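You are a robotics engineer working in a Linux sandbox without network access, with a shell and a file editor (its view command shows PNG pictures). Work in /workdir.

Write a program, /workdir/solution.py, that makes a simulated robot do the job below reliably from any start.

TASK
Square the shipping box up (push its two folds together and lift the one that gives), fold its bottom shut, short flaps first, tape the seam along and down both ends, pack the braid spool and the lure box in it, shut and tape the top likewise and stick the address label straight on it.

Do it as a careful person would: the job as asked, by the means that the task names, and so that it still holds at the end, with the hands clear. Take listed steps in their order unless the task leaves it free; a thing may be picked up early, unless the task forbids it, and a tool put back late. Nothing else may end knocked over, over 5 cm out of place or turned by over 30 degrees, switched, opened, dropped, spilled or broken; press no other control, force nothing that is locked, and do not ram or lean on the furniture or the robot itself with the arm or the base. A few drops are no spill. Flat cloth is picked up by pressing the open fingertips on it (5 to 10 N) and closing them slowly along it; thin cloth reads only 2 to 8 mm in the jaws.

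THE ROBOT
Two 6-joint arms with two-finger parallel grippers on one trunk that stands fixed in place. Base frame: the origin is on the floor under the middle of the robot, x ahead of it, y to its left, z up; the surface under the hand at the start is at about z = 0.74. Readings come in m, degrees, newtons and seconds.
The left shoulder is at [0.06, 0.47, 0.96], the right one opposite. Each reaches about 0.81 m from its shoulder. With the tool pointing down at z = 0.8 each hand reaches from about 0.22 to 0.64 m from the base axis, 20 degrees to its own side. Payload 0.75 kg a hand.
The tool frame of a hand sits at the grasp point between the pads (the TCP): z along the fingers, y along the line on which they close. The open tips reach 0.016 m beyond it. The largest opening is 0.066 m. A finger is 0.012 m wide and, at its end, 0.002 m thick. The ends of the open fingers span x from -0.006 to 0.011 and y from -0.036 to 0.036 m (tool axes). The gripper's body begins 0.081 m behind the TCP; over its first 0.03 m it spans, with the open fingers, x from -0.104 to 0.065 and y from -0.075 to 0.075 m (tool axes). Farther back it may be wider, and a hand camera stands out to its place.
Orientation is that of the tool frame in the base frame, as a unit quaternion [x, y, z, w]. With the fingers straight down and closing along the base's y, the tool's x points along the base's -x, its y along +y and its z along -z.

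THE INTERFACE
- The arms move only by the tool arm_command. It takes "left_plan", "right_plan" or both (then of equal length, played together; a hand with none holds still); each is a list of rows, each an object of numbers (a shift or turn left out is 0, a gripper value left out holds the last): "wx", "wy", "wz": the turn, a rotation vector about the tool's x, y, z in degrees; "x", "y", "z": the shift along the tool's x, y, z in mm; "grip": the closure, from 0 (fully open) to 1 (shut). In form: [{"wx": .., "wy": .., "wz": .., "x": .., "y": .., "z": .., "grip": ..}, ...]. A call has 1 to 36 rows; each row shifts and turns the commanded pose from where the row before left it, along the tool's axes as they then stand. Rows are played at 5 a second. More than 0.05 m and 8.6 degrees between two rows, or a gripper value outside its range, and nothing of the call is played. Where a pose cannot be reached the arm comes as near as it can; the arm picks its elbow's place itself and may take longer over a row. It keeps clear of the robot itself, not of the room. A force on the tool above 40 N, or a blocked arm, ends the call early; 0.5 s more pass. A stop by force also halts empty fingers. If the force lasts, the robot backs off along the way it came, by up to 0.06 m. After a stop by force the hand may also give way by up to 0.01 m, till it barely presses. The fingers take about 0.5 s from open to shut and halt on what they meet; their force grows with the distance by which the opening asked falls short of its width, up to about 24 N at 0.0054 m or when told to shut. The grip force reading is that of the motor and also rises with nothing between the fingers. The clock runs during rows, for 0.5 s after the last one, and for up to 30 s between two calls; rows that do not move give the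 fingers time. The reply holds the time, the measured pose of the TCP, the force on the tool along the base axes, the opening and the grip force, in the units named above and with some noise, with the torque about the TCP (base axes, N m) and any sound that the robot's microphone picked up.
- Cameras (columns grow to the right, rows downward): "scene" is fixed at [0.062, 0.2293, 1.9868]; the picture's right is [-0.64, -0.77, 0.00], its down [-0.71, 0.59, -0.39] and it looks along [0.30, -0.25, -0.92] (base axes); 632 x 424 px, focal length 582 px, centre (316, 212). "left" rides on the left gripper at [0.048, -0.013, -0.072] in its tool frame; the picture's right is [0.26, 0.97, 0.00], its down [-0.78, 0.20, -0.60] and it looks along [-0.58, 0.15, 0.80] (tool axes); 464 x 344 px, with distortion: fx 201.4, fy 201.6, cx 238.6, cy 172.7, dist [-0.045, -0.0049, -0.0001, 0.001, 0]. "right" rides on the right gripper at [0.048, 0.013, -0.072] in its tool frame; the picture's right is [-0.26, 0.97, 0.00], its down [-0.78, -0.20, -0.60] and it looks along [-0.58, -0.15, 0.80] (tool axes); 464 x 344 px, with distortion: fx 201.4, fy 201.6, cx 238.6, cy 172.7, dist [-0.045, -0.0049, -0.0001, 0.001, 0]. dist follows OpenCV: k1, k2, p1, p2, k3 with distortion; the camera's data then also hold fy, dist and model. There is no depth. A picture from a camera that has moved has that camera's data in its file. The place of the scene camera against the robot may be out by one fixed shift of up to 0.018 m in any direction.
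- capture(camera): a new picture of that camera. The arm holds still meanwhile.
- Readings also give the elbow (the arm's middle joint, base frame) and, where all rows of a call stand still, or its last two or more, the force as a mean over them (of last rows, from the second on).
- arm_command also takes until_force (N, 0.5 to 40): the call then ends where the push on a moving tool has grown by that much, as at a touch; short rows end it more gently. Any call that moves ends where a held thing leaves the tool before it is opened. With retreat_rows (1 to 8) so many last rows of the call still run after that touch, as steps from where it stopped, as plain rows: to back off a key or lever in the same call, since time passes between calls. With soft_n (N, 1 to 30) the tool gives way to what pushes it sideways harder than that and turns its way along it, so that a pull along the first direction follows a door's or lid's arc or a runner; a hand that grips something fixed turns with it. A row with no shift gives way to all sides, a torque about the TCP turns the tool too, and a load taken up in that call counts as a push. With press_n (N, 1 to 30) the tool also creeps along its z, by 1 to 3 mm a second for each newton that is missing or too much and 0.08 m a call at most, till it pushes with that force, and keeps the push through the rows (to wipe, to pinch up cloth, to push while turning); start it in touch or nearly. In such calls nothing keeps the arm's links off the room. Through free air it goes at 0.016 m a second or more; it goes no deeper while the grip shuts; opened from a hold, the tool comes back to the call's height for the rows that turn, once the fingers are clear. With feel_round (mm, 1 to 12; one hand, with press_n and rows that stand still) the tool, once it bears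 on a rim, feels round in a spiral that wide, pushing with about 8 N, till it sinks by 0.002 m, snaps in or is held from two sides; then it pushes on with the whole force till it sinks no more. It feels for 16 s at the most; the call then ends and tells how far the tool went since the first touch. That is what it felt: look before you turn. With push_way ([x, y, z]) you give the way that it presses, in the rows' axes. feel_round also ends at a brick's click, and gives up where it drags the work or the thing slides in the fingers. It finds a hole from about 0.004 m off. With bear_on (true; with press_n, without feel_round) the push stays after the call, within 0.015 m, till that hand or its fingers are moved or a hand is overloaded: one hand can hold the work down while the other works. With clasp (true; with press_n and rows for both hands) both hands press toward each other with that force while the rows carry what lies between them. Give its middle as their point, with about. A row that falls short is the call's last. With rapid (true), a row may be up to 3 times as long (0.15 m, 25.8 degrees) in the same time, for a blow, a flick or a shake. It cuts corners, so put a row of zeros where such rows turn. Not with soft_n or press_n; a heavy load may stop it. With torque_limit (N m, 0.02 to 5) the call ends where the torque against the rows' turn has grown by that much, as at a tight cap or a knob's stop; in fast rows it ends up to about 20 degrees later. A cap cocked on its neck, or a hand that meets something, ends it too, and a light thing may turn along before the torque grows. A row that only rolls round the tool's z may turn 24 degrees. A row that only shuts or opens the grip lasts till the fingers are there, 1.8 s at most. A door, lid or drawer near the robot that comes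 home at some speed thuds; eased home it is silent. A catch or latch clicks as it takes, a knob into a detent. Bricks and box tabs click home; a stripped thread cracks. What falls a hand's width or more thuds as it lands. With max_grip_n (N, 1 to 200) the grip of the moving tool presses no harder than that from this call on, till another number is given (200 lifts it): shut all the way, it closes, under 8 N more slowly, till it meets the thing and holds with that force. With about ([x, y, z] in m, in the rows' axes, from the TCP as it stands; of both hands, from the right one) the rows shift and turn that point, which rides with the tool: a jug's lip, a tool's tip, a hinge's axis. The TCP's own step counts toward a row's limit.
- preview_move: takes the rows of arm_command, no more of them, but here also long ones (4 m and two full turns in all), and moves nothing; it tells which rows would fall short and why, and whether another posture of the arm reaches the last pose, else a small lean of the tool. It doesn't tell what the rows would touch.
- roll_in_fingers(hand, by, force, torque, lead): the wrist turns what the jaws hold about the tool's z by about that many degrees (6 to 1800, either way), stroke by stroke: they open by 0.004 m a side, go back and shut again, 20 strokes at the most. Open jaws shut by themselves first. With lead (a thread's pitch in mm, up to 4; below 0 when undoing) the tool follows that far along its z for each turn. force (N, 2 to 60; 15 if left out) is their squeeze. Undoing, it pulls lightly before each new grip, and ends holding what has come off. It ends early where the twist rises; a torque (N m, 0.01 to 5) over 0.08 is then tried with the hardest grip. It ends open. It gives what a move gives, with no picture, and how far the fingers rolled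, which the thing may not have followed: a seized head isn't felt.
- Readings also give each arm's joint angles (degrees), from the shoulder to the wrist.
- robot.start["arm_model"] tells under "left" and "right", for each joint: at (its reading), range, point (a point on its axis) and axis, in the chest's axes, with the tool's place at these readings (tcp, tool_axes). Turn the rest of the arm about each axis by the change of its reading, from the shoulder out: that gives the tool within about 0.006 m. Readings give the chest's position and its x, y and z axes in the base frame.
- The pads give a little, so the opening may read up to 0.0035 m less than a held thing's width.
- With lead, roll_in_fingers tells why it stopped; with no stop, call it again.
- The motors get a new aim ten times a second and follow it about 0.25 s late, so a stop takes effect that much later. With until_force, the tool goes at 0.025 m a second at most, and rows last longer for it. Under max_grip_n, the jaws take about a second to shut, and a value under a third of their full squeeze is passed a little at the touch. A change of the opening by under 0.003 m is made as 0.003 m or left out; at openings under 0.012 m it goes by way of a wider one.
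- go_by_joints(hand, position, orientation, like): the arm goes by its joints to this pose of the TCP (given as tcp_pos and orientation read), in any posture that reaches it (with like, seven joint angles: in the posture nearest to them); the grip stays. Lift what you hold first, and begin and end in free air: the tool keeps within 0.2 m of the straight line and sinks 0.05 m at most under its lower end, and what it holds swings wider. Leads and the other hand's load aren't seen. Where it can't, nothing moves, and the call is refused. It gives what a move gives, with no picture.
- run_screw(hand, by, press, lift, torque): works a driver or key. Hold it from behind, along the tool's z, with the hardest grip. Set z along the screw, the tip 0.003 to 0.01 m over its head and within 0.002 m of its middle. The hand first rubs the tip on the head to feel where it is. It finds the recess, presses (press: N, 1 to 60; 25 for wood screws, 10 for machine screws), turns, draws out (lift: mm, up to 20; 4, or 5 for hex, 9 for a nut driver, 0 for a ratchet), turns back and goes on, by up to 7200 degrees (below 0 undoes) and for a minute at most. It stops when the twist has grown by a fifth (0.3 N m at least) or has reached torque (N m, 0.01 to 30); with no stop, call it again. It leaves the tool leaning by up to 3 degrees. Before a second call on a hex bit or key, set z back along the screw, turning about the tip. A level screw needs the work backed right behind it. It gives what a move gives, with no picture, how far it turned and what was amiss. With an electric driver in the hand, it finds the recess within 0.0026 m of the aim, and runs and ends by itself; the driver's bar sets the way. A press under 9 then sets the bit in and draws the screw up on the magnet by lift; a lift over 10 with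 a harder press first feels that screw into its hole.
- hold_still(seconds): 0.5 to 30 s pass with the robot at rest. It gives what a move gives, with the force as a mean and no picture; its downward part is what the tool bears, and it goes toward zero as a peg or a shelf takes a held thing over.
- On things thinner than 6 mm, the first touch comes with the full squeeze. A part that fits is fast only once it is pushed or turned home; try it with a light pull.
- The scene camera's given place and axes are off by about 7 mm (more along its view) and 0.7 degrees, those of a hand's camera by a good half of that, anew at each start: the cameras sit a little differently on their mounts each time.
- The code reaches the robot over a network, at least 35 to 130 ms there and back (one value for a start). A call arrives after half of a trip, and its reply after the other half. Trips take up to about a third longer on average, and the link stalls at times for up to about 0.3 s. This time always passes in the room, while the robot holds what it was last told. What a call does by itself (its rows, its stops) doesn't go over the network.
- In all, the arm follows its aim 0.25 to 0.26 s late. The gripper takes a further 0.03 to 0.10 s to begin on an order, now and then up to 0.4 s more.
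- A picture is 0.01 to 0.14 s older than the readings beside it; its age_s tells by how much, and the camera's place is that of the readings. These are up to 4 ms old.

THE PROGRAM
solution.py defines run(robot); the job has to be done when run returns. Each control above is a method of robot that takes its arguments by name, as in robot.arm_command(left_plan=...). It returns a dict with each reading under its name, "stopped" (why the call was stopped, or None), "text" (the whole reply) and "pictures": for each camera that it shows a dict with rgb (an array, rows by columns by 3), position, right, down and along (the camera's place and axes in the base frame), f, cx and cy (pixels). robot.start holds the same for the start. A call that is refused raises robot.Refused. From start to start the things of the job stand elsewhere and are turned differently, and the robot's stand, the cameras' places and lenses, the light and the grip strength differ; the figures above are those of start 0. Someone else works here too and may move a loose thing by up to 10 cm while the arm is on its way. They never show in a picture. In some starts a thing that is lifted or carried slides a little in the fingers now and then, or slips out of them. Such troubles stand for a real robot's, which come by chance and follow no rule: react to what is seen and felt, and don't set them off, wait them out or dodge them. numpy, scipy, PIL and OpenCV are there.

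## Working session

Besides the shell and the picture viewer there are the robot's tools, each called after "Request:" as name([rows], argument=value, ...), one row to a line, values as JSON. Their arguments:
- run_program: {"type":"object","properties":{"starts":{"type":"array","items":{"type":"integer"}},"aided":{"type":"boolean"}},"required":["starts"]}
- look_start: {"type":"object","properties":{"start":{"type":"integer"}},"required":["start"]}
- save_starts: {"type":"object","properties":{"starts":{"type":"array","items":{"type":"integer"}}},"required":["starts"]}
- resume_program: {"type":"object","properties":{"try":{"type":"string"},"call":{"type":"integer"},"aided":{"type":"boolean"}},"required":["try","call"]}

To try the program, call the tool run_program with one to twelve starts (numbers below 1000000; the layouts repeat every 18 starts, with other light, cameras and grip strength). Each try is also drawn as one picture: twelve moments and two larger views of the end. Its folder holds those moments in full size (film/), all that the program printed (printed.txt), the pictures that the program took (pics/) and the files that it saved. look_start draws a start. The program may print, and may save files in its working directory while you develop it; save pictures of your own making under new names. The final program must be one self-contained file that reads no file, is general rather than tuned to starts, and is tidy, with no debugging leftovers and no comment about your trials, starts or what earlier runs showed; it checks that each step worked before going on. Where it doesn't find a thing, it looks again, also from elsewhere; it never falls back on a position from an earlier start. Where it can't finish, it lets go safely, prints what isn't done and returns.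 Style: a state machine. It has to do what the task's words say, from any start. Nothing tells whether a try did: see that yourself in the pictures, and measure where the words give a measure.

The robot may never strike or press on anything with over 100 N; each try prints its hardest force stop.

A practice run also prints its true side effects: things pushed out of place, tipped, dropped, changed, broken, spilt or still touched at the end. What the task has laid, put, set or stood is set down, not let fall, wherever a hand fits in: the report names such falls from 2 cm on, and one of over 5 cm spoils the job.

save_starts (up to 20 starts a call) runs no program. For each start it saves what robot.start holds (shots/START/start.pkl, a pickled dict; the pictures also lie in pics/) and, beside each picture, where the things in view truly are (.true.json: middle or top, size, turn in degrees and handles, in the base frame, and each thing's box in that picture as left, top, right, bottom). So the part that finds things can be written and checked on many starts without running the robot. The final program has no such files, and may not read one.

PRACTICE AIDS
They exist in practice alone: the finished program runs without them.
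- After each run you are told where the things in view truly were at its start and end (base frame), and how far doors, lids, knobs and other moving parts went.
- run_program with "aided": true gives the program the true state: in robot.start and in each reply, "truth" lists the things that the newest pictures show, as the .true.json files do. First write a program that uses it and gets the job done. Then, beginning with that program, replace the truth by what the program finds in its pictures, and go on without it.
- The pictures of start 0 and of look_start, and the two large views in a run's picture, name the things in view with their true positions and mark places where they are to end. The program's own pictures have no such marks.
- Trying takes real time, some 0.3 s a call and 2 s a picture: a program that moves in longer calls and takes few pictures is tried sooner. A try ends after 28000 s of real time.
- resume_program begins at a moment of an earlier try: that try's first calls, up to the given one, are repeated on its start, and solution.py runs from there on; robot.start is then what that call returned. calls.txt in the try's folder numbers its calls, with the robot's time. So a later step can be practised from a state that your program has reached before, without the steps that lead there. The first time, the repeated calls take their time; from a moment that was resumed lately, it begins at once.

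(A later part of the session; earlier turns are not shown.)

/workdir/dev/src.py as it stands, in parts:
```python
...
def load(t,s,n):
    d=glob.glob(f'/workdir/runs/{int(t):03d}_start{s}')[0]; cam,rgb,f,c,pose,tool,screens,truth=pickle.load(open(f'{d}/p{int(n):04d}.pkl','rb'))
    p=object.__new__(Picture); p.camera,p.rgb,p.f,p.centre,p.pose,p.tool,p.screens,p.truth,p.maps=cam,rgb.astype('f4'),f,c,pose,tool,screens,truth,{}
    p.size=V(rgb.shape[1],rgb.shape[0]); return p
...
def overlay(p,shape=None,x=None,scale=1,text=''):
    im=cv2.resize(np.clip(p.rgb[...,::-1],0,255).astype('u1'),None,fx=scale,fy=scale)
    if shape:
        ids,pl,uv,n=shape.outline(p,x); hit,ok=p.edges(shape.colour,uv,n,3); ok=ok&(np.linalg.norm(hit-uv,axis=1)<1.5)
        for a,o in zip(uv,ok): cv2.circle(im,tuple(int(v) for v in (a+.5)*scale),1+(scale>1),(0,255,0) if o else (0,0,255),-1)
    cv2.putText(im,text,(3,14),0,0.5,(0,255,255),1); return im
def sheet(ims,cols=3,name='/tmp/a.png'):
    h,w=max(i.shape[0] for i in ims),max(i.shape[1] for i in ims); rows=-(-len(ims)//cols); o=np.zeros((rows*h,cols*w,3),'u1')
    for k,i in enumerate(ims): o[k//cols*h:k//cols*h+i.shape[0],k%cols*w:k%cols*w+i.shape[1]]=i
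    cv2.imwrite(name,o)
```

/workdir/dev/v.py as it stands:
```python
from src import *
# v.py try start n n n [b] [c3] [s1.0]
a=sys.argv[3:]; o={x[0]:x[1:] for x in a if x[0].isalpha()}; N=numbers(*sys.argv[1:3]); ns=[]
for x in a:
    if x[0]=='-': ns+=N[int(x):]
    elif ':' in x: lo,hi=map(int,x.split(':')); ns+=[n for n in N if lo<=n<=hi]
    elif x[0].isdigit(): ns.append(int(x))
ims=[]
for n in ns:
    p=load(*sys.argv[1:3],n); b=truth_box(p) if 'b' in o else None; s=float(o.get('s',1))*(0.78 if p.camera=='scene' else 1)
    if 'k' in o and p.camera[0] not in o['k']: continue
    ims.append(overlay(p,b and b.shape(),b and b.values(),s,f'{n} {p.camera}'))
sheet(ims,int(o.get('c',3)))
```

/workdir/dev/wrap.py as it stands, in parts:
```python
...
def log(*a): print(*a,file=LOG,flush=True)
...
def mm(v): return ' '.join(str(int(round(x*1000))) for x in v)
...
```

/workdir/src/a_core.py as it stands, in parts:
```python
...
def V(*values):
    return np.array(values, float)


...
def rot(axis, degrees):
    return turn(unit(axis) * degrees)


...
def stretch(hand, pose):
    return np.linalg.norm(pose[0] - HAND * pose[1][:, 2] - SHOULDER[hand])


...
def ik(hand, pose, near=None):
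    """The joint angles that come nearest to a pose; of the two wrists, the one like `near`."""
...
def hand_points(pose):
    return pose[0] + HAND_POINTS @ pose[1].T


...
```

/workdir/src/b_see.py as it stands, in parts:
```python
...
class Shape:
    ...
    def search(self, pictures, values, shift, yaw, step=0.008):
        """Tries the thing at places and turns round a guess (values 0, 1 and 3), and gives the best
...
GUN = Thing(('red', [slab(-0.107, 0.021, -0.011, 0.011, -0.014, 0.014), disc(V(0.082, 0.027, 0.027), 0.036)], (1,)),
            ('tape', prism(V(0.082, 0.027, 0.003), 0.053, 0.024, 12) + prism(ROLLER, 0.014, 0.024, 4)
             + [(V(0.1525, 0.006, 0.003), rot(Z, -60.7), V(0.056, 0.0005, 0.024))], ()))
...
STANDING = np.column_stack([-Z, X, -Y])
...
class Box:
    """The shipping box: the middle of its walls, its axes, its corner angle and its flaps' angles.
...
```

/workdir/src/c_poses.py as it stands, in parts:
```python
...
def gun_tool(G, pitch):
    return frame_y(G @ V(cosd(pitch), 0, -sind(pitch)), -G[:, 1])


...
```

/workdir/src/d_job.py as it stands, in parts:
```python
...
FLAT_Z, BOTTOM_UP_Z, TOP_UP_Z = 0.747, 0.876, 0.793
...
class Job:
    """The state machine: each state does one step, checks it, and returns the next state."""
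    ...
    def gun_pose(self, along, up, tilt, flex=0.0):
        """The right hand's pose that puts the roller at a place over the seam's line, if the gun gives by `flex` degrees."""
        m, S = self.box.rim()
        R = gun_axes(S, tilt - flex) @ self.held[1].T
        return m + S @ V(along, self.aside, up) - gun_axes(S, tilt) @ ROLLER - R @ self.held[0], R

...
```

```bash
cd /workdir && dev/R 99 18 165 177; echo; dev/R 99 35 380 392; echo; dev/R 99 26 197 210; echo; dev/R 99 29 255 268; cd dev; cat > /tmp/t.py <<'E'
import sys; sys.path.insert(0,'/workdir/dev')
from src import *
ims=[]
for s,ns in ((33,(225,226,227)),(30,(240,))):
    for n in ns: p=load(99,s,n); ims.append(overlay(p,text=f'{s} {n}',scale=0.8*464/p.size[0]))
sheet(ims,4)
E
python3 /tmp/t.py
```

```text
#165 |r 575 -238 1096 e -1 1 -3 w21.8 Q 163 -2 -15 tilt -10 off -0 || 393 -106 876 y-38 c88 [90 90 90 90 ? ? ? 0]
      roller 163 0 -19 held 12 0 -2 41 aside 0 flex 0
#168 |r 584 -239 1060 e 1 2 2 w21.8 Q 155 1 -44 tilt -15 off -1
#169 |l 393 -101 945 e 5 -2 17
#170 |r 561 -225 1055 e -4 4 -6 w23.5 Q 136 -8 -50 tilt -15 off -2 || 384 -99 876 y-37 c88 [90 90 90 90 ? ? ? 0] <rip>
#171 |r 557 -218 1064 e -5 5 -6 w23.5 Q 137 -4 -44 tilt -13 off -2 || 383 -99 876 y-37 c88 [90 90 90 90 ? ? ? 0]
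#172 |r 545 -208 1089 e -4 5 -6 w23.5 Q 137 -2 -24 tilt -8 off -1
#173 |r 527 -193 1118 e -3 6 -5 w23.5 Q 136 -1 -2 tilt -2 off -1
      roller 129 -1 -7 held 13 -1 -1 42 aside 0 flex 8
#176 |r 515 -183 1137 e -6 10 -4 w21.8 Q 121 3 16 tilt -2 off -0

#380 |r 594 -223 1024 e 1 1 3 w22.0 Q 165 -3 -11 tilt -10 off -1 || 396 -108 792 y-33 c92 [90 90 88 90 ? ? ? ?]
      roller 167 0 -19 held 17 0 7 40 aside -1 flex 1
#383 |r 600 -227 986 e 0 2 1 w21.6 Q 154 -2 -44 tilt -15 off -1
#384 |l 404 -109 863 e 6 -6 17
#385 |r 583 -218 983 e -1 -1 -5 w23.4 Q 137 -7 -50 tilt -14 off -2 || 394 -108 792 y-33 c92 [90 90 88 90 ? ? ? ?] <rip, snap, rip>
#386 |r 575 -205 988 e -5 7 -8 w23.4 Q 138 -1 -47 tilt -13 off -2 || 387 -101 792 y-34 c92 [90 90 88 90 ? ? ? ?] <snap, rip>
#387 |r 561 -195 1015 e -4 6 -8 w23.4 Q 137 2 -25 tilt -8 off -2
#388 |r 540 -181 1045 e -4 8 -6 w23.4 Q 137 3 -2 tilt -1 off -1
      roller 128 1 -7 held 21 -1 7 39 aside 1 flex 8
#391 |r 529 -169 1062 e -5 10 -6 w22.7 Q 133 7 13 tilt 3 off -1

#197 |l 395 -37 947 e 1 -5 16
#198 |r 147 76 1030 e 4 -4 4 w22.5 Q -137 -19 -15 tilt 62 off -3
      roller -131 0 -15 held 15 0 2 42 aside 3 flex -2
#200 |r 148 76 1028 e 2 -3 4 w23.2 Q -138 -22 -20 tilt 61 off -5 || 379 -109 876 y-37 c88 [90 90 90 90 ? ? 3 0]
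      roller -131 0 -19 held 15 0 2 42 aside 4 flex -5
#202 |r 150 75 1013 e 0 -3 4 w23.8 Q -140 -33 -32 tilt 62 off -9 || 382 -109 876 y-36 c88 [90 90 90 90 ? ? 2 0]
      roller -135 -6 -40 held 15 0 2 42 aside 4 flex -9
#204 |r 153 74 999 e 1 -3 4 w24.0 Q -145 -37 -39 tilt 64 off -16 || 391 -107 876 y-31 c88 [90 90 90 90 -0 ? 1 0]
      roller -128 -10 -47 held 15 0 2 42 aside 5 flex -10
#206 |r 154 73 987 e 0 -3 5 w24.0 Q -148 -46 -51 tilt 64 off -19
      roller -127 -25 -55 held 13 4 0 49 aside 6 flex -9
#208 |r 135 90 1015 e 3 -2 -5 w23.4 Q -194 -14 -59 tilt 51 off -10
#209 |r 169 64 1104 e 1 0 -4 w23.0 Q -217 -12 -9 tilt 27 off -8
#210 |r 198 40 1192 e 0 1 -3 w22.4 Q -237 10 66 tilt 10 off 0 <snap>
== return_gun end 0

#255 |l 408 -38 948 e 0 -4 17 || 390 -111 876 y-38 c88 [90 ? 90 90 ? ? 2 ?]
#256 |r 168 87 1025 e 4 -2 1 w22.1 Q -140 -22 -15 tilt 63 off -8
      roller -126 4 -13 held 14 -1 3 37 aside 3 flex 0
#258 |r 168 87 1016 e 1 -1 -7 w22.4 Q -139 -27 -24 tilt 63 off -9 || 390 -111 876 y-38 c88 [90 ? 90 90 -0 ? 2 0]
      roller -128 -1 -25 held 14 -1 3 37 aside 5 flex -2
#260 |r 170 86 1007 e 1 -2 -1 w22.7 Q -141 -32 -34 tilt 63 off -11
      roller -130 -3 -38 held 14 -1 3 37 aside 4 flex -5
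#262 |r 172 85 995 e 2 -1 1 w23.7 Q -142 -40 -45 tilt 63 off -14
      roller -134 -8 -54 held 14 -1 3 37 aside 3 flex -9
#264 |r 174 82 983 e 3 -2 2 w24.6 Q -147 -58 -56 tilt 62 off -20
      roller -130 -8 -63 held 14 -1 3 37 aside 4 flex -11
#266 |r 150 103 1016 e 0 -1 1 w24.6 Q -212 -51 -58 tilt 46 off -18 LIMr 1 <snap>
#267 |r 183 76 1096 e 0 2 -9 w23.0 Q -210 -15 -11 tilt 29 off -6 LIMr 2
#268 |r 212 53 1189 e 0 4 -5 w23.0 Q -238 -12 69 tilt 10 off -5 LIMr -0
== return_gun end 0
```

View /tmp/a.png

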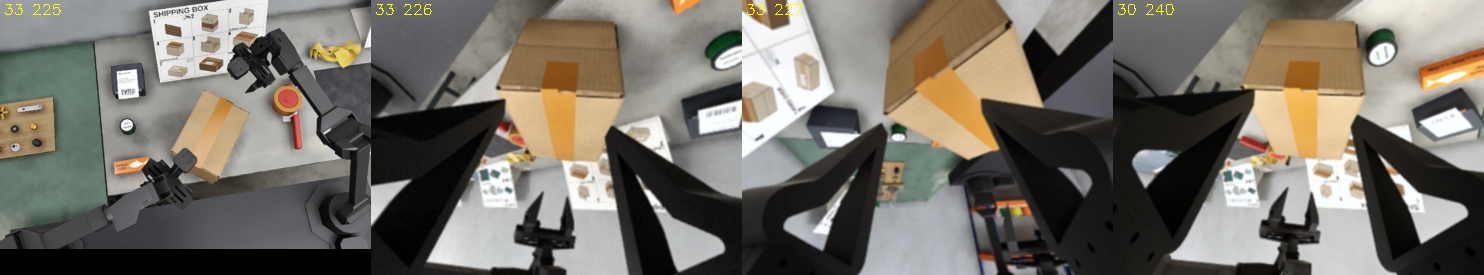

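```bash
cd /workdir && cat > dev/T <<'E'
#!/usr/bin/env python3
# T try [starts]: per taping: true psi/across sequence and believed psi
import sys,glob,re
for d in sorted(glob.glob(f'/workdir/runs/{int(sys.argv[1]):03d}_start*')):
    s=d.split('start')[1]
    if len(sys.argv)>2 and s not in sys.argv[2:]: continue
    out=None
    for l in open(d+'/log.txt'):
        if l.startswith('== start_tape'): out=[s+'#'+l.split()[6]]; last=None; held=None; ac=[]; g=0
        if out is None: continue
        m=re.search(r'g(\d+) GUN (\S+) (\S+) (\S+) psi (\S+) de (\S+) Q (\S+) (\S+) (\S+)',l)
        if m and 'R' not in out:
            g=m[1]; now=(int(m[2]),int(m[4]),int(m[5]))
            if not last or abs(now[2]-last[2])>1 or abs(now[0]-last[0])>3 or abs(now[1]-last[1])>3: out.append(f'@{m[7]},{m[9]}:{now[0]}/{now[1]}/{now[2]}'); last=now
            if -150<int(m[7])<140: ac.append(int(m[8]))
        m=re.search(r'held (\S+) \S+ (\S+) (\S+) aside',l)
        if m and m[3]!=held and 'R' not in out: held=m[3]; out.append('['+held+']')
        if l.startswith('== return_gun'): out+=[f'g{g} ac{min(ac,default=0)}..{max(ac,default=0)}','R']
        if 'TAPE' in l and l.split()[3]!='0': out.append('T'+l.split()[2])
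        if l.startswith(('== hold_flaps','== turn_over','== pick_label')): print(*out); out=None
E
chmod +x dev/T; dev/T 99 | cut -c1-260
```

```text
18#160 @134,76:11/-4/42 [41] [42] @-140,-41:12/-8/46 @-141,-71:12/-8/48 @-226,-24:14/-5/46 @-252,61:16/-3/43 g22 ac-20..3 R T122 T122
18#252 @116,70:11/-3/41 [41] [42] [43] [42] [43] @-46,14:12/-3/43 @-137,-30:12/-7/45 @-140,-40:12/-8/49 @-142,-71:12/-8/51 @-225,-22:15/-5/48 @-248,59:17/-2/43 g22 ac-27..12 R
18#486 @91,86:10/-1/41 [41] [39] [41] [42] [41] @-137,-20:14/-3/42 @-141,-36:13/-5/46 @-251,63:17/0/43 g22 ac-31..3 R
25#160 @140,69:10/-4/40 @157,40:5/-3/40 [39] [40] [41] @-137,-33:4/-3/43 @-212,-18:5/-1/40 g33 ac-8..3 R
26#158 @119,44:12/-5/42 [42] [43] [42] @-137,-12:13/-4/45 @-138,-20:13/-4/47 @-140,-32:12/-5/51 @-145,-39:12/-6/53 @-148,-51:11/-7/56 [49] @-237,66:13/-6/48 g32 ac-46..2 R T-122 T-122 T-122
26#250 @148,38:13/-6/42 [43] [42] [43] @-77,14:13/-4/44 @-138,-14:12/-5/47 @-141,-34:11/-6/51 @-144,-45:11/-6/54 [48] @-145,-56:10/-9/60 @-202,-56:10/-8/58 @-239,69:13/-8/49 g32 ac-41..4 R
26#489 @133,47:11/-7/43 [43] [44] [43] [44] @-137,-14:13/-6/45 @-140,-19:12/-6/52 @-143,-28:10/-7/57 [48] @-145,-47:10/-9/60 [53] @-143,-52:9/-10/66 @-216,-3:9/-10/64 g33 ac-44..3 R T-122 T-122
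26#586 @135,48:11/-7/42 [43] [42] [43] @-137,-10:11/-6/45 @-139,-14:10/-6/49 @-141,-30:9/-7/54 [50] @-144,-44:6/-9/64 [55] @-144,-55:5/-10/68 [66] g32 ac-44..4 R T-122
26#683 @134,52:10/-6/42 [43] [42] [43] [42] @-138,-11:11/-5/45 @-138,-14:11/-5/47 @-142,-28:9/-6/53 [48] @-143,-44:8/-8/61 [54] @-143,-54:7/-9/68 @-197,-55:8/-9/66 @-214,-3:8/-9/64 @-233,70:10/-9/55 g33 ac-42..3 R T-122
26#776 @133,50:9/-5/41 [41] [42] [41] @-137,-11:11/-4/43 @-139,-28:9/-5/47 @-141,-41:8/-6/51 [47] @-143,-55:6/-6/59 [54] @-190,-62:7/-6/56 @-199,-8:9/-5/50 @-222,66:10/-5/48 g33 ac-38..1 R
29#216 @137,74:8/-6/42 [40] [39] [41] [40] [42] [37] @-141,-34:9/-5/46 @-142,-45:8/-5/49 @-147,-56:6/-6/55 @-210,-11:9/-5/41 g31 ac-58..3 R T-122 T-122 T-122
29#310 @110,50:8/-7/41 [40] [41] [42] [41] [42] [40] g31 ac-26..-1 R
29#534 @135,52:8/-7/41 [40] [41] [40] @-137,-34:9/-4/43 [39] @-216,-7:10/-4/41 g31 ac-15..-2 R
30#168 @136,69:10/-4/40 [40] [37] [38] [37] [40] @-136,2:13/-8/39 @-136,-33:12/-8/41 @-216,-18:13/-7/39 g33 ac-9..8 R
30#261 @102,60:11/-6/40 [41] @-137,-37:13/-8/42 @-212,-18:14/-7/40 g33 ac-19..6 R
30#355 @133,63:9/-5/39 [39] [40] [41] @-137,-60:9/-8/41 @-193,-55:11/-8/38 g33 ac-13..7 R
30#584 @97,73:8/-3/39 [40] [38] [36] [38] @-130,11:11/-5/37 g32 ac-21..10 R
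30#676 @97,78:9/-4/38 [39] [38] [40] @-149,-2:11/-8/39 [35] g32 ac-21..9 R
32#161 @155,39:4/0/37 [38] [37] @-118,14:8/-1/37 g33 ac-9..4 R
32#377 @154,41:7/-4/41 [40] [39] @-119,15:11/-6/41 @-137,-28:10/-7/43 @-139,-41:10/-8/45 @-185,-55:11/-7/42 g33 ac-21..6 R
33#158 @162,39:7/-2/40 [40] @-137,-23:7/-5/42 @-237,69:8/-3/40 g34 ac-18..-1 R
33#247 @162,38:10/-3/42 [41] [42] [43] @-136,-25:10/-5/44 g33 ac-14..1 R
33#341 @160,39:8/-5/42 [41] [42] [43] @-137,-16:10/-5/44 g33 ac-13..4 R
33#431 @160,39:8/-3/41 [40] [41] @-138,-24:9/-4/43 g33 ac-12..3 R
33#520 @159,38:9/-5/43 [42] [41] [43] [44] @-137,-17:11/-6/45 g33 ac-12..3 R
33#611 @155,41:8/-4/42 [41] [42] [43] @-137,-18:9/-5/44 @-235,69:10/-3/42 g33 ac-14..0 R
33#701 @156,39:9/-4/42 [41] [42] @-137,-21:11/-4/44 g33 ac-12..2 R
34#160 @169,39:8/-2/39 [38] [39] [38] [39] @-137,-36:10/-3/41 @-231,69:10/-2/38 g28 ac-11..2 R
34#376 @165,29:15/5/40 [39] [40] [39] g28 ac-11..0 R
35#158 @160,36:9/-2/38 [39] [37] [38] [39] [40] @-200,-17:14/2/38 g30 ac-9..4 R
35#375 @123,51:10/-6/41 @159,33:14/0/40 [40] @154,-44:17/4/41 [39] @117,20:19/6/39 [38] [39] g31 ac-20..7 R T122 T122
35#471 @99,72:12/-7/41 [42] [41] [42] [43] @41,15:13/-5/43 @-138,-33:12/-7/45 @-138,-49:12/-8/47 @-241,63:15/-5/43 g32 ac-34..7 R
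```

```bash
cd /workdir && awk '/^#/{n=substr($1,2)+0} n>=617&&n<=638' runs/099_start26/log.txt | grep -v ' cap \|  fit ' | sed -E 's/ t[0-9]+ \|r [-0-9]* [-0-9]* [-0-9]*//; s/ up .*//; s/ +!! None//' | cut -c1-130; cd dev; python3 v.py 99 26 619:636 c5 s0.65
```

```text
      roller 2 4 12 held 13 0 0 43 aside 4 flex 1
#618 e -1 -4 0 F -2 -6 0 w21.8 g32 GUN 12 -1 -6 psi 42 de 0 Q -35 -3 15 tilt 24 off -0
 ['heard: rip']
#619 e -2 -2 0 F -1 -8 -2 w21.8 g33 GUN 12 -1 -6 psi 42 de -0 Q -79 -1 15 tilt 30 off -0
 ['heard: rip']
      roller -78 8 10 held 13 0 0 43 aside 4 flex 1
#621 e -2 -2 1 F 1 -7 -0 w21.8 g32 GUN 11 -1 -6 psi 43 de 0 Q -114 -2 15 tilt 41 off -0
 ['heard: rip']
#622 e -6 -1 1 F 1 -8 -3 w21.9 g33 GUN 11 -1 -6 psi 43 de 0 Q -131 -4 9 tilt 51 off -0
#623 e -3 -3 1 F 1 -7 -2 w21.8 g32 GUN 12 -1 -5 psi 43 de -0 Q -139 -4 1 tilt 59 off -0
#624 e 0 -4 3 F -0 -8 -1 w21.8 g33 GUN 11 -1 -6 psi 43 de -1 Q -137 -7 -10 tilt 63 off -2
#625 t1218 |l 417 -38 863 e 5 -2 15 F 0 2 15 w66.0 g0
#626 e 2 -4 6 F -2 -6 -3 w22.3 g32 GUN 11 -1 -6 psi 45 de -3 Q -137 -10 -10 tilt 63 off -3
 ['heard: rip']
      roller -130 4 -10 held 13 0 0 43 aside 6 flex -1
#628 e -1 -5 6 F -4 4 -2 w22.8 g33 GUN 10 -1 -6 psi 49 de -6 Q -139 -24 -14 tilt 62 off -8 || 402 -114 792 yaw -33
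      roller -130 -9 -14 held 13 0 0 43 aside 7 flex -3
#630 e -1 -6 5 F -4 1 -1 w23.4 g34 GUN 9 0 -7 psi 54 de -8 Q -141 -38 -30 tilt 62 off -12
      roller -134 -26 -31 held 12 2 -2 50 aside 8 flex -7
#632 e -2 -4 3 F -8 12 -8 w24.3 g33 GUN 6 1 -9 psi 64 de -11 Q -144 -44 -44 tilt 62 off -15
      roller -135 -18 -48 held 9 3 -4 55 aside 8 flex -10
#634 e -5 -2 3 F -9 12 -9 w24.8 g33 GUN 5 1 -10 psi 68 de -12 Q -144 -37 -55 tilt 62 off -13
      roller -136 -33 -56 held 9 2 -5 66 aside 6 flex -11
#636 e -1 -1 1 F -2 9 -8 w23.1 g33 GUN 7 0 -10 psi 67 de -9 Q -188 -3 -55 tilt 51 off -2
#637 e -2 -1 -1 F -1 8 -7 w22.8 g33 GUN 7 0 -10 psi 68 de -8 Q -213 -5 -8 tilt 27 off -1
#638 e -4 -1 -1 F -2 0 -8 w22.7 g32 GUN 7 -1 -11 psi 67 de -7 Q -240 -6 70 tilt 8 off -1
 ['heard: snap']
== return_gun end 1 at call 638 cpu 79
```

View /tmp/a.png

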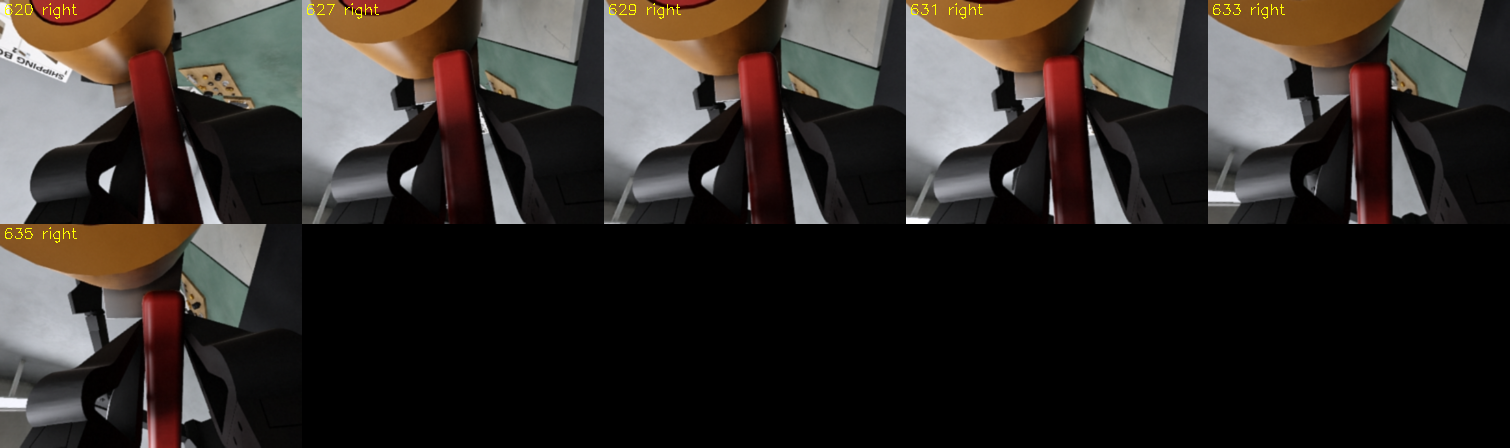

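```bash
cd /workdir && cat > dev/W <<'E'
#!/usr/bin/env python3
# W near|far try [starts]: per taping: across,up,flex and sounds on a wall
import sys,glob,re
near=sys.argv[1]=='near'
for d in sorted(glob.glob(f'/workdir/runs/{int(sys.argv[2]):03d}_start*')):
    s=d.split('start')[1]
    if len(sys.argv)>3 and s not in sys.argv[3:]: continue
    out=None
    for l in open(d+'/log.txt'):
        if l.startswith('== start_tape'): out=[s+'#'+l.split()[6]]; on=False; done=False
        if out is None: continue
        m=re.search(r'de (\S+) Q (\S+) (\S+) (\S+)',l)
        if m and not done:
            a=int(m[2]); on=(-200<a<-100) if near else (75<a<145 and int(m[4])<25)
            if on: out.append((f'{abs(a)}:' if abs(abs(a)-138)>3 else '')+f'{m[3]},{m[4]},f{abs(int(m[1]))}')
        if 'heard' in l and on: out[-1]+=''.join(w[0].upper() for w in re.findall(r'rip|snap',l))
        if l.startswith('== return_gun'): done=True; on=False
        if 'TAPE' in l and l.split()[3]!='0' and (l.split()[2][0]=='-')==near: out.append('T'+l.split()[3])
        if l.startswith(('== hold_flaps','== turn_over','== pick_label')): print(*out); out=None
E
chmod +x dev/W; dev/W near 99 18 25 26 29 32 34 35; echo; dev/W far 99 18 25 26 35 32 | cut -c1-110
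```

```text
18#160 129:-2,10,f1R 1,1,f1 149:1,-9,f0 -1,-17,f0 -5,-18,f2 -4,-26,f5R -13,-41,f9R -16,-54,f9 -20,-71,f10
18#252 118:0,15,f1R -4,0,f0 146:-1,-8,f1 1,-17,f0 -5,-22,f4 -10,-30,f7R -18,-40,f10R -25,-58,f11 142:-27,-71,f12
18#486 118:-6,15,f0R -5,4,f0 144:-6,-3,f0 -6,-15,f0 -6,-20,f5 -6,-20,f7R -18,-36,f10 -24,-67,f10RSR
25#160 120:1,14,f0R -6,4,f1 146:-2,-6,f0 -3,-16,f0 -4,-16,f2R -6,-20,f4R -8,-33,f5 -8,-47,f5R -8,-59,f6 192:-3,-55,f5
26#158 106:-6,15,f1RR 116:-8,15,f0 -10,4,f0 -19,-12,f1 -19,-15,f4 -22,-20,f7 -33,-32,f9 145:-37,-39,f10 148:-46,-51,f10 194:-14,-59,f8 T14 T30 T47
26#250 110:-5,15,f0RR 122:-6,14,f0 -11,-4,f1 -14,-16,f1 -17,-14,f4R -17,-18,f6R -33,-34,f8 144:-37,-45,f9 145:-41,-56,f11
26#489 110:-2,15,f1RR 122:-3,14,f1 -8,-2,f0 -9,-14,f1 -13,-16,f5R -33,-19,f7 143:-44,-28,f9 145:-42,-47,f10 143:-41,-52,f12 195:-41,-53,f8 T30 T47
26#586 114:-2,15,f0R 131:-4,9,f0 -4,1,f0 -7,-10,f1 -10,-10,f3R -24,-14,f6 -38,-30,f8 144:-44,-44,f11 144:-37,-55,f12 188:-3,-55,f9 T30
26#683 112:-2,15,f0R 128:0,12,f0 -5,1,f0 -5,-9,f1 -10,-11,f4R -19,-14,f5 142:-36,-28,f8 143:-41,-44,f11 143:-42,-54,f13 197:-39,-55,f9 T30
26#776 110:-1,15,f0RR 124:-3,14,f0 -8,1,f0 -7,-10,f1 -8,-11,f3R -12,-15,f5 -19,-28,f7R -31,-41,f8 143:-38,-55,f12 190:-7,-62,f10 199:11,-8,f4
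29#216 116:-21,15,f0R 134:-22,7,f0 144:-21,-3,f0 -23,-14,f1 -22,-15,f3 -27,-24,f4 -32,-34,f5 142:-40,-45,f7 147:-58,-56,f11 T14 T30 T47
29#310 113:-1,14,f0R 124:-1,14,f0 -6,-9,f1 -2,-19,f1 -4,-18,f3R -8,-15,f3R -6,-30,f4R -6,-42,f3R -8,-56,f4 185:0,-47,f4
29#534 111:-3,15,f0RR 126:-3,14,f0 -11,-2,f0 -9,-15,f1 -9,-15,f4R -12,-22,f7R -12,-34,f7 -11,-45,f8R -13,-52,f7SR 197:-6,-56,f7
32#161 118:-1,14,f0R -3,2,f0 145:-1,-5,f0 -2,-15,f0 -1,-15,f2R -4,-21,f4R -1,-33,f6 -2,-45,f6R 1,-55,f6 193:3,-62,f6
32#377 119:-5,15,f0R -11,4,f0 145:-9,-4,f0 -10,-14,f1 -8,-14,f3R -9,-18,f5R -13,-28,f7 -15,-41,f8R -21,-51,f8 185:-12,-55,f4
34#160 111:-6,15,f2RR 124:-4,14,f1 -10,-4,f1 -8,-17,f0 -8,-16,f2R -8,-21,f4R -11,-36,f5 -11,-51,f6R -8,-58,f6 191:-9,-61,f6
34#376 116:-5,14,f1RR -10,3,f2 145:-11,-3,f1 -10,-12,f1 -8,-13,f2R -8,-17,f4 -5,-30,f5R -3,-44,f6R -3,-51,f5SR 188:-3,-58,f5
35#158 116:0,14,f1R -5,1,f1 145:-2,-10,f1 -2,-18,f1 -3,-19,f2R -1,-26,f2 -1,-36,f2 -1,-50,f2R 0,-63,f3 182:3,-54,f2
35#375 124:-4,14,f1R -9,2,f0 150:-7,-6,f0 -10,-15,f0 -7,-12,f1R -6,-17,f1R -5,-32,f3 -5,-45,f3RSR 191:-4,-63,f5
35#471 119:-1,15,f1R -8,3,f1 146:-3,-7,f1 -3,-16,f0 -5,-13,f2R -10,-22,f3R -12,-33,f3 -20,-49,f4RSR 187:-19,-60,f4

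18#160 -8,-50,f7R -4,-44,f7 -2,-24,f7 -1,-2,f6 121:3,16,f1 111:2,20,f0 111:-1,15,f1SR 84:-1,15,f1R T14 T30
18#252 -4,-49,f6R -3,-47,f7 4,-27,f8R 1,-4,f8R 112:12,15,f1 108:4,19,f1 103:-1,15,f0
18#486 -5,-49,f7R -5,-45,f8 -4,-24,f8R -3,-3,f8R 104:3,19,f1 101:0,21,f0 99:-1,14,f0R
25#160 -6,-45,f3R -4,-42,f4 -2,-22,f3R 1,-2,f3 119:3,15,f1 112:2,18,f1 111:-3,15,f1R 82:-1,15,f1R
26#158 -7,-45,f4R -8,-41,f5 -4,-22,f5R -2,3,f5R 124:2,16,f1 116:-4,21,f1 115:-8,15,f1 89:-6,14,f1R
26#250 -9,-48,f5R -9,-44,f6 -8,-24,f6R -5,-2,f6R 119:4,17,f1 114:-2,21,f1 112:-7,15,f1R 86:-6,14,f1
26#489 -8,-45,f6R -6,-42,f6 -2,-22,f6R 134:1,6,f7R 124:3,13,f2 120:0,20,f1 113:-3,23,f1 110:-7,15,f1 85:-4,14,
26#586 -7,-44,f6R -5,-40,f7 -5,-19,f6R 129:4,8,f6R 114:3,15,f1 107:-3,20,f0 107:-6,15,f1 78:-3,15,f0R
26#683 -7,-42,f5R -7,-41,f6 -2,-21,f7R 130:3,9,f6R 112:1,16,f0 110:-2,18,f1 105:-7,15,f1 82:-3,15,f1R
26#776 -9,-43,f6R -8,-40,f6 -4,-20,f7R 131:1,8,f7R 114:0,15,f1 107:-5,20,f0 108:-8,15,f1 79:-2,15,f0R
32#161 -9,-51,f7R -8,-46,f6 -2,-25,f6R -3,-3,f6R 116:4,15,f1 108:-4,19,f1 105:-8,15,f0R 81:-4,15,f1R
32#377 -1,-38,f1R 1,-34,f1R 2,-16,f1 131:6,8,f2R 126:6,13,f1 110:1,15,f0 105:0,15,f0 83:-1,16,f0R
35#158 -9,-52,f5R -7,-49,f6 -4,-27,f6R -5,-6,f6R 128:3,12,f4 107:4,16,f2 105:-1,15,f1R 78:-2,15,f1R
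35#375 -7,-50,f7RSR -1,-47,f7SR 2,-25,f7 3,-2,f7 133:7,13,f5 117:6,20,f1 113:0,24,f1 112:-5,15,f1SR 85:-3,15,f
35#471 -4,-48,f7R -3,-45,f7 2,-24,f7R 4,-1,f7R 115:7,15,f1 110:4,19,f2 107:2,15,f1R 80:2,15,f1R
```

```bash
cd /workdir && cat > /tmp/t.py <<'E'
import sys; sys.path.insert(0,'/workdir/dev')
from src import *
class J: pass
for z in (BOTTOM_UP_Z,TOP_UP_Z):
  for x,y,yaw in ((0.39,-0.115,-35),(0.38,-0.098,-37)):
    j=J(); j.box=Box((x,y,z),rot(Z,yaw)@STANDING); j.aside=0.004; j.held=(V(0.012, 0, -0.002), gun_tool(np.eye(3), 42).T)
    for tilt in (66,72,78):
        p=Job.gun_pose(j,-0.134,-0.045,tilt); print(z,x,tilt,mm(p[0]),ik('right',p).round(0),round(stretch('right',p),3),'low',round(hand_points(p)[:,2].min(),3))
E
python3 /tmp/t.py; dev/R 99 23 45 74 | sed 's/ c2 .*//' | head -24
```

```text
0.876 0.39 66 154 71 993 [100.  39.  71. -73.  85.  36.] 0.526 low 0.948
0.876 0.39 72 146 77 975 [102.  44.  68. -77.  88.  35.] 0.533 low 0.924
0.876 0.39 78 138 82 956 [103.  49.  65. -80.  91.  33.] 0.54 low 0.897
0.876 0.38 66 151 96 993 [100.  46.  57. -72.  88.  30.] 0.558 low 0.948
0.876 0.38 72 142 103 975 [101.  52.  54. -76.  91.  28.] 0.565 low 0.924
0.876 0.38 78 135 108 956 [102.  57.  50. -80.  94.  26.] 0.572 low 0.897
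0.793 0.39 66 154 71 910 [100.  47.  74. -74.  82.  46.] 0.518 low 0.865
0.793 0.39 72 146 77 892 [102.  52.  69. -77.  86.  44.] 0.53 low 0.841
0.793 0.39 78 138 82 873 [103.  58.  64. -80.  89.  41.] 0.542 low 0.814
0.793 0.38 66 151 96 910 [100.  53.  61. -73.  85.  40.] 0.55 low 0.865
0.793 0.38 72 142 103 892 [101.  59.  55. -76.  89.  37.] 0.562 low 0.841
0.793 0.38 78 135 108 873 [102.  66.  49. -79.  92.  33.] 0.574 low 0.814
      seen 403 -254 747 y103
#46 |l 333 -115 881 e 1 -2 3 w0.0 |r 417 -404 885 e 1 0 -1 w0.0 || 403 -249 747 y103
      seen 403 -255 747 y102
#50 |l 333 -114 779 e 1 -2 2 w0.0 |r 417 -403 786 e 1 1 0 w0.0
#51 |l 333 -113 767 e 1 0 5 w0.0 |r 414 -404 770 e -2 0 0 w0.0 || 404 -250 747 y103
#52 |l 339 -109 767 e -15 -10 5 w0.0 |r 419 -401 770 e -1 -7 0 w0.0 || 410 -247 747 y103
#53 |l 377 -95 767 e -1 1 4 w0.0 |r 429 -389 770 e 5 -5 0 w0.0 || 433 -239 747 y97
#54 |l 407 -92 767 e 7 1 4 w0.0 |r 429 -375 770 e 1 -3 0 w0.0 || 445 -239 747 y91
#55 |l 425 -90 767 e 3 1 5 w0.0 |r 432 -360 770 e -1 1 0 w0.0 || 453 -239 747 y87
#56 |l 437 -89 767 e 1 0 5 w0.0 |r 435 -352 770 e 0 1 0 w0.0 || 459 -239 747 y85
#57 |r 434 -350 849 e -1 2 -2 w0.0
      seen 458 -244 747 y84
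#60 |l 437 -88 839 e 1 1 -3 w0.0 || 458 -236 747 y85
== place_blank end 0
      seen 457 -242 747 y84
#62 |l 435 -88 873 e 0 0 -4 w0.0 |r 422 -389 884 e 1 -1 -2 w0.0
      seen 457 -243 747 y84
#66 |l 434 -87 776 e 0 1 -1 w0.0 |r 423 -388 786 e 1 0 0 w0.0
#67 |l 435 -88 767 e 1 0 5 w0.0 |r 420 -389 770 e -2 -1 0 w0.0 || 459 -238 747 y84
#68 |l 437 -88 767 e 2 1 5 w0.0 |r 428 -385 770 e 1 -12 0 w0.0 || 464 -237 747 y85
#69 |l 439 -88 767 e 3 1 5 w0.0 |r 436 -364 770 e 2 -7 0 w0.0 || 465 -237 747 y85
#70 |l 439 -88 767 e 3 1 5 w0.0 |r 437 -353 770 e 1 -1 0 w0.0
#71 |r 434 -347 848 e -1 5 -2 w0.0 || 465 -239 747 y85
      seen 464 -244 747 y85
```

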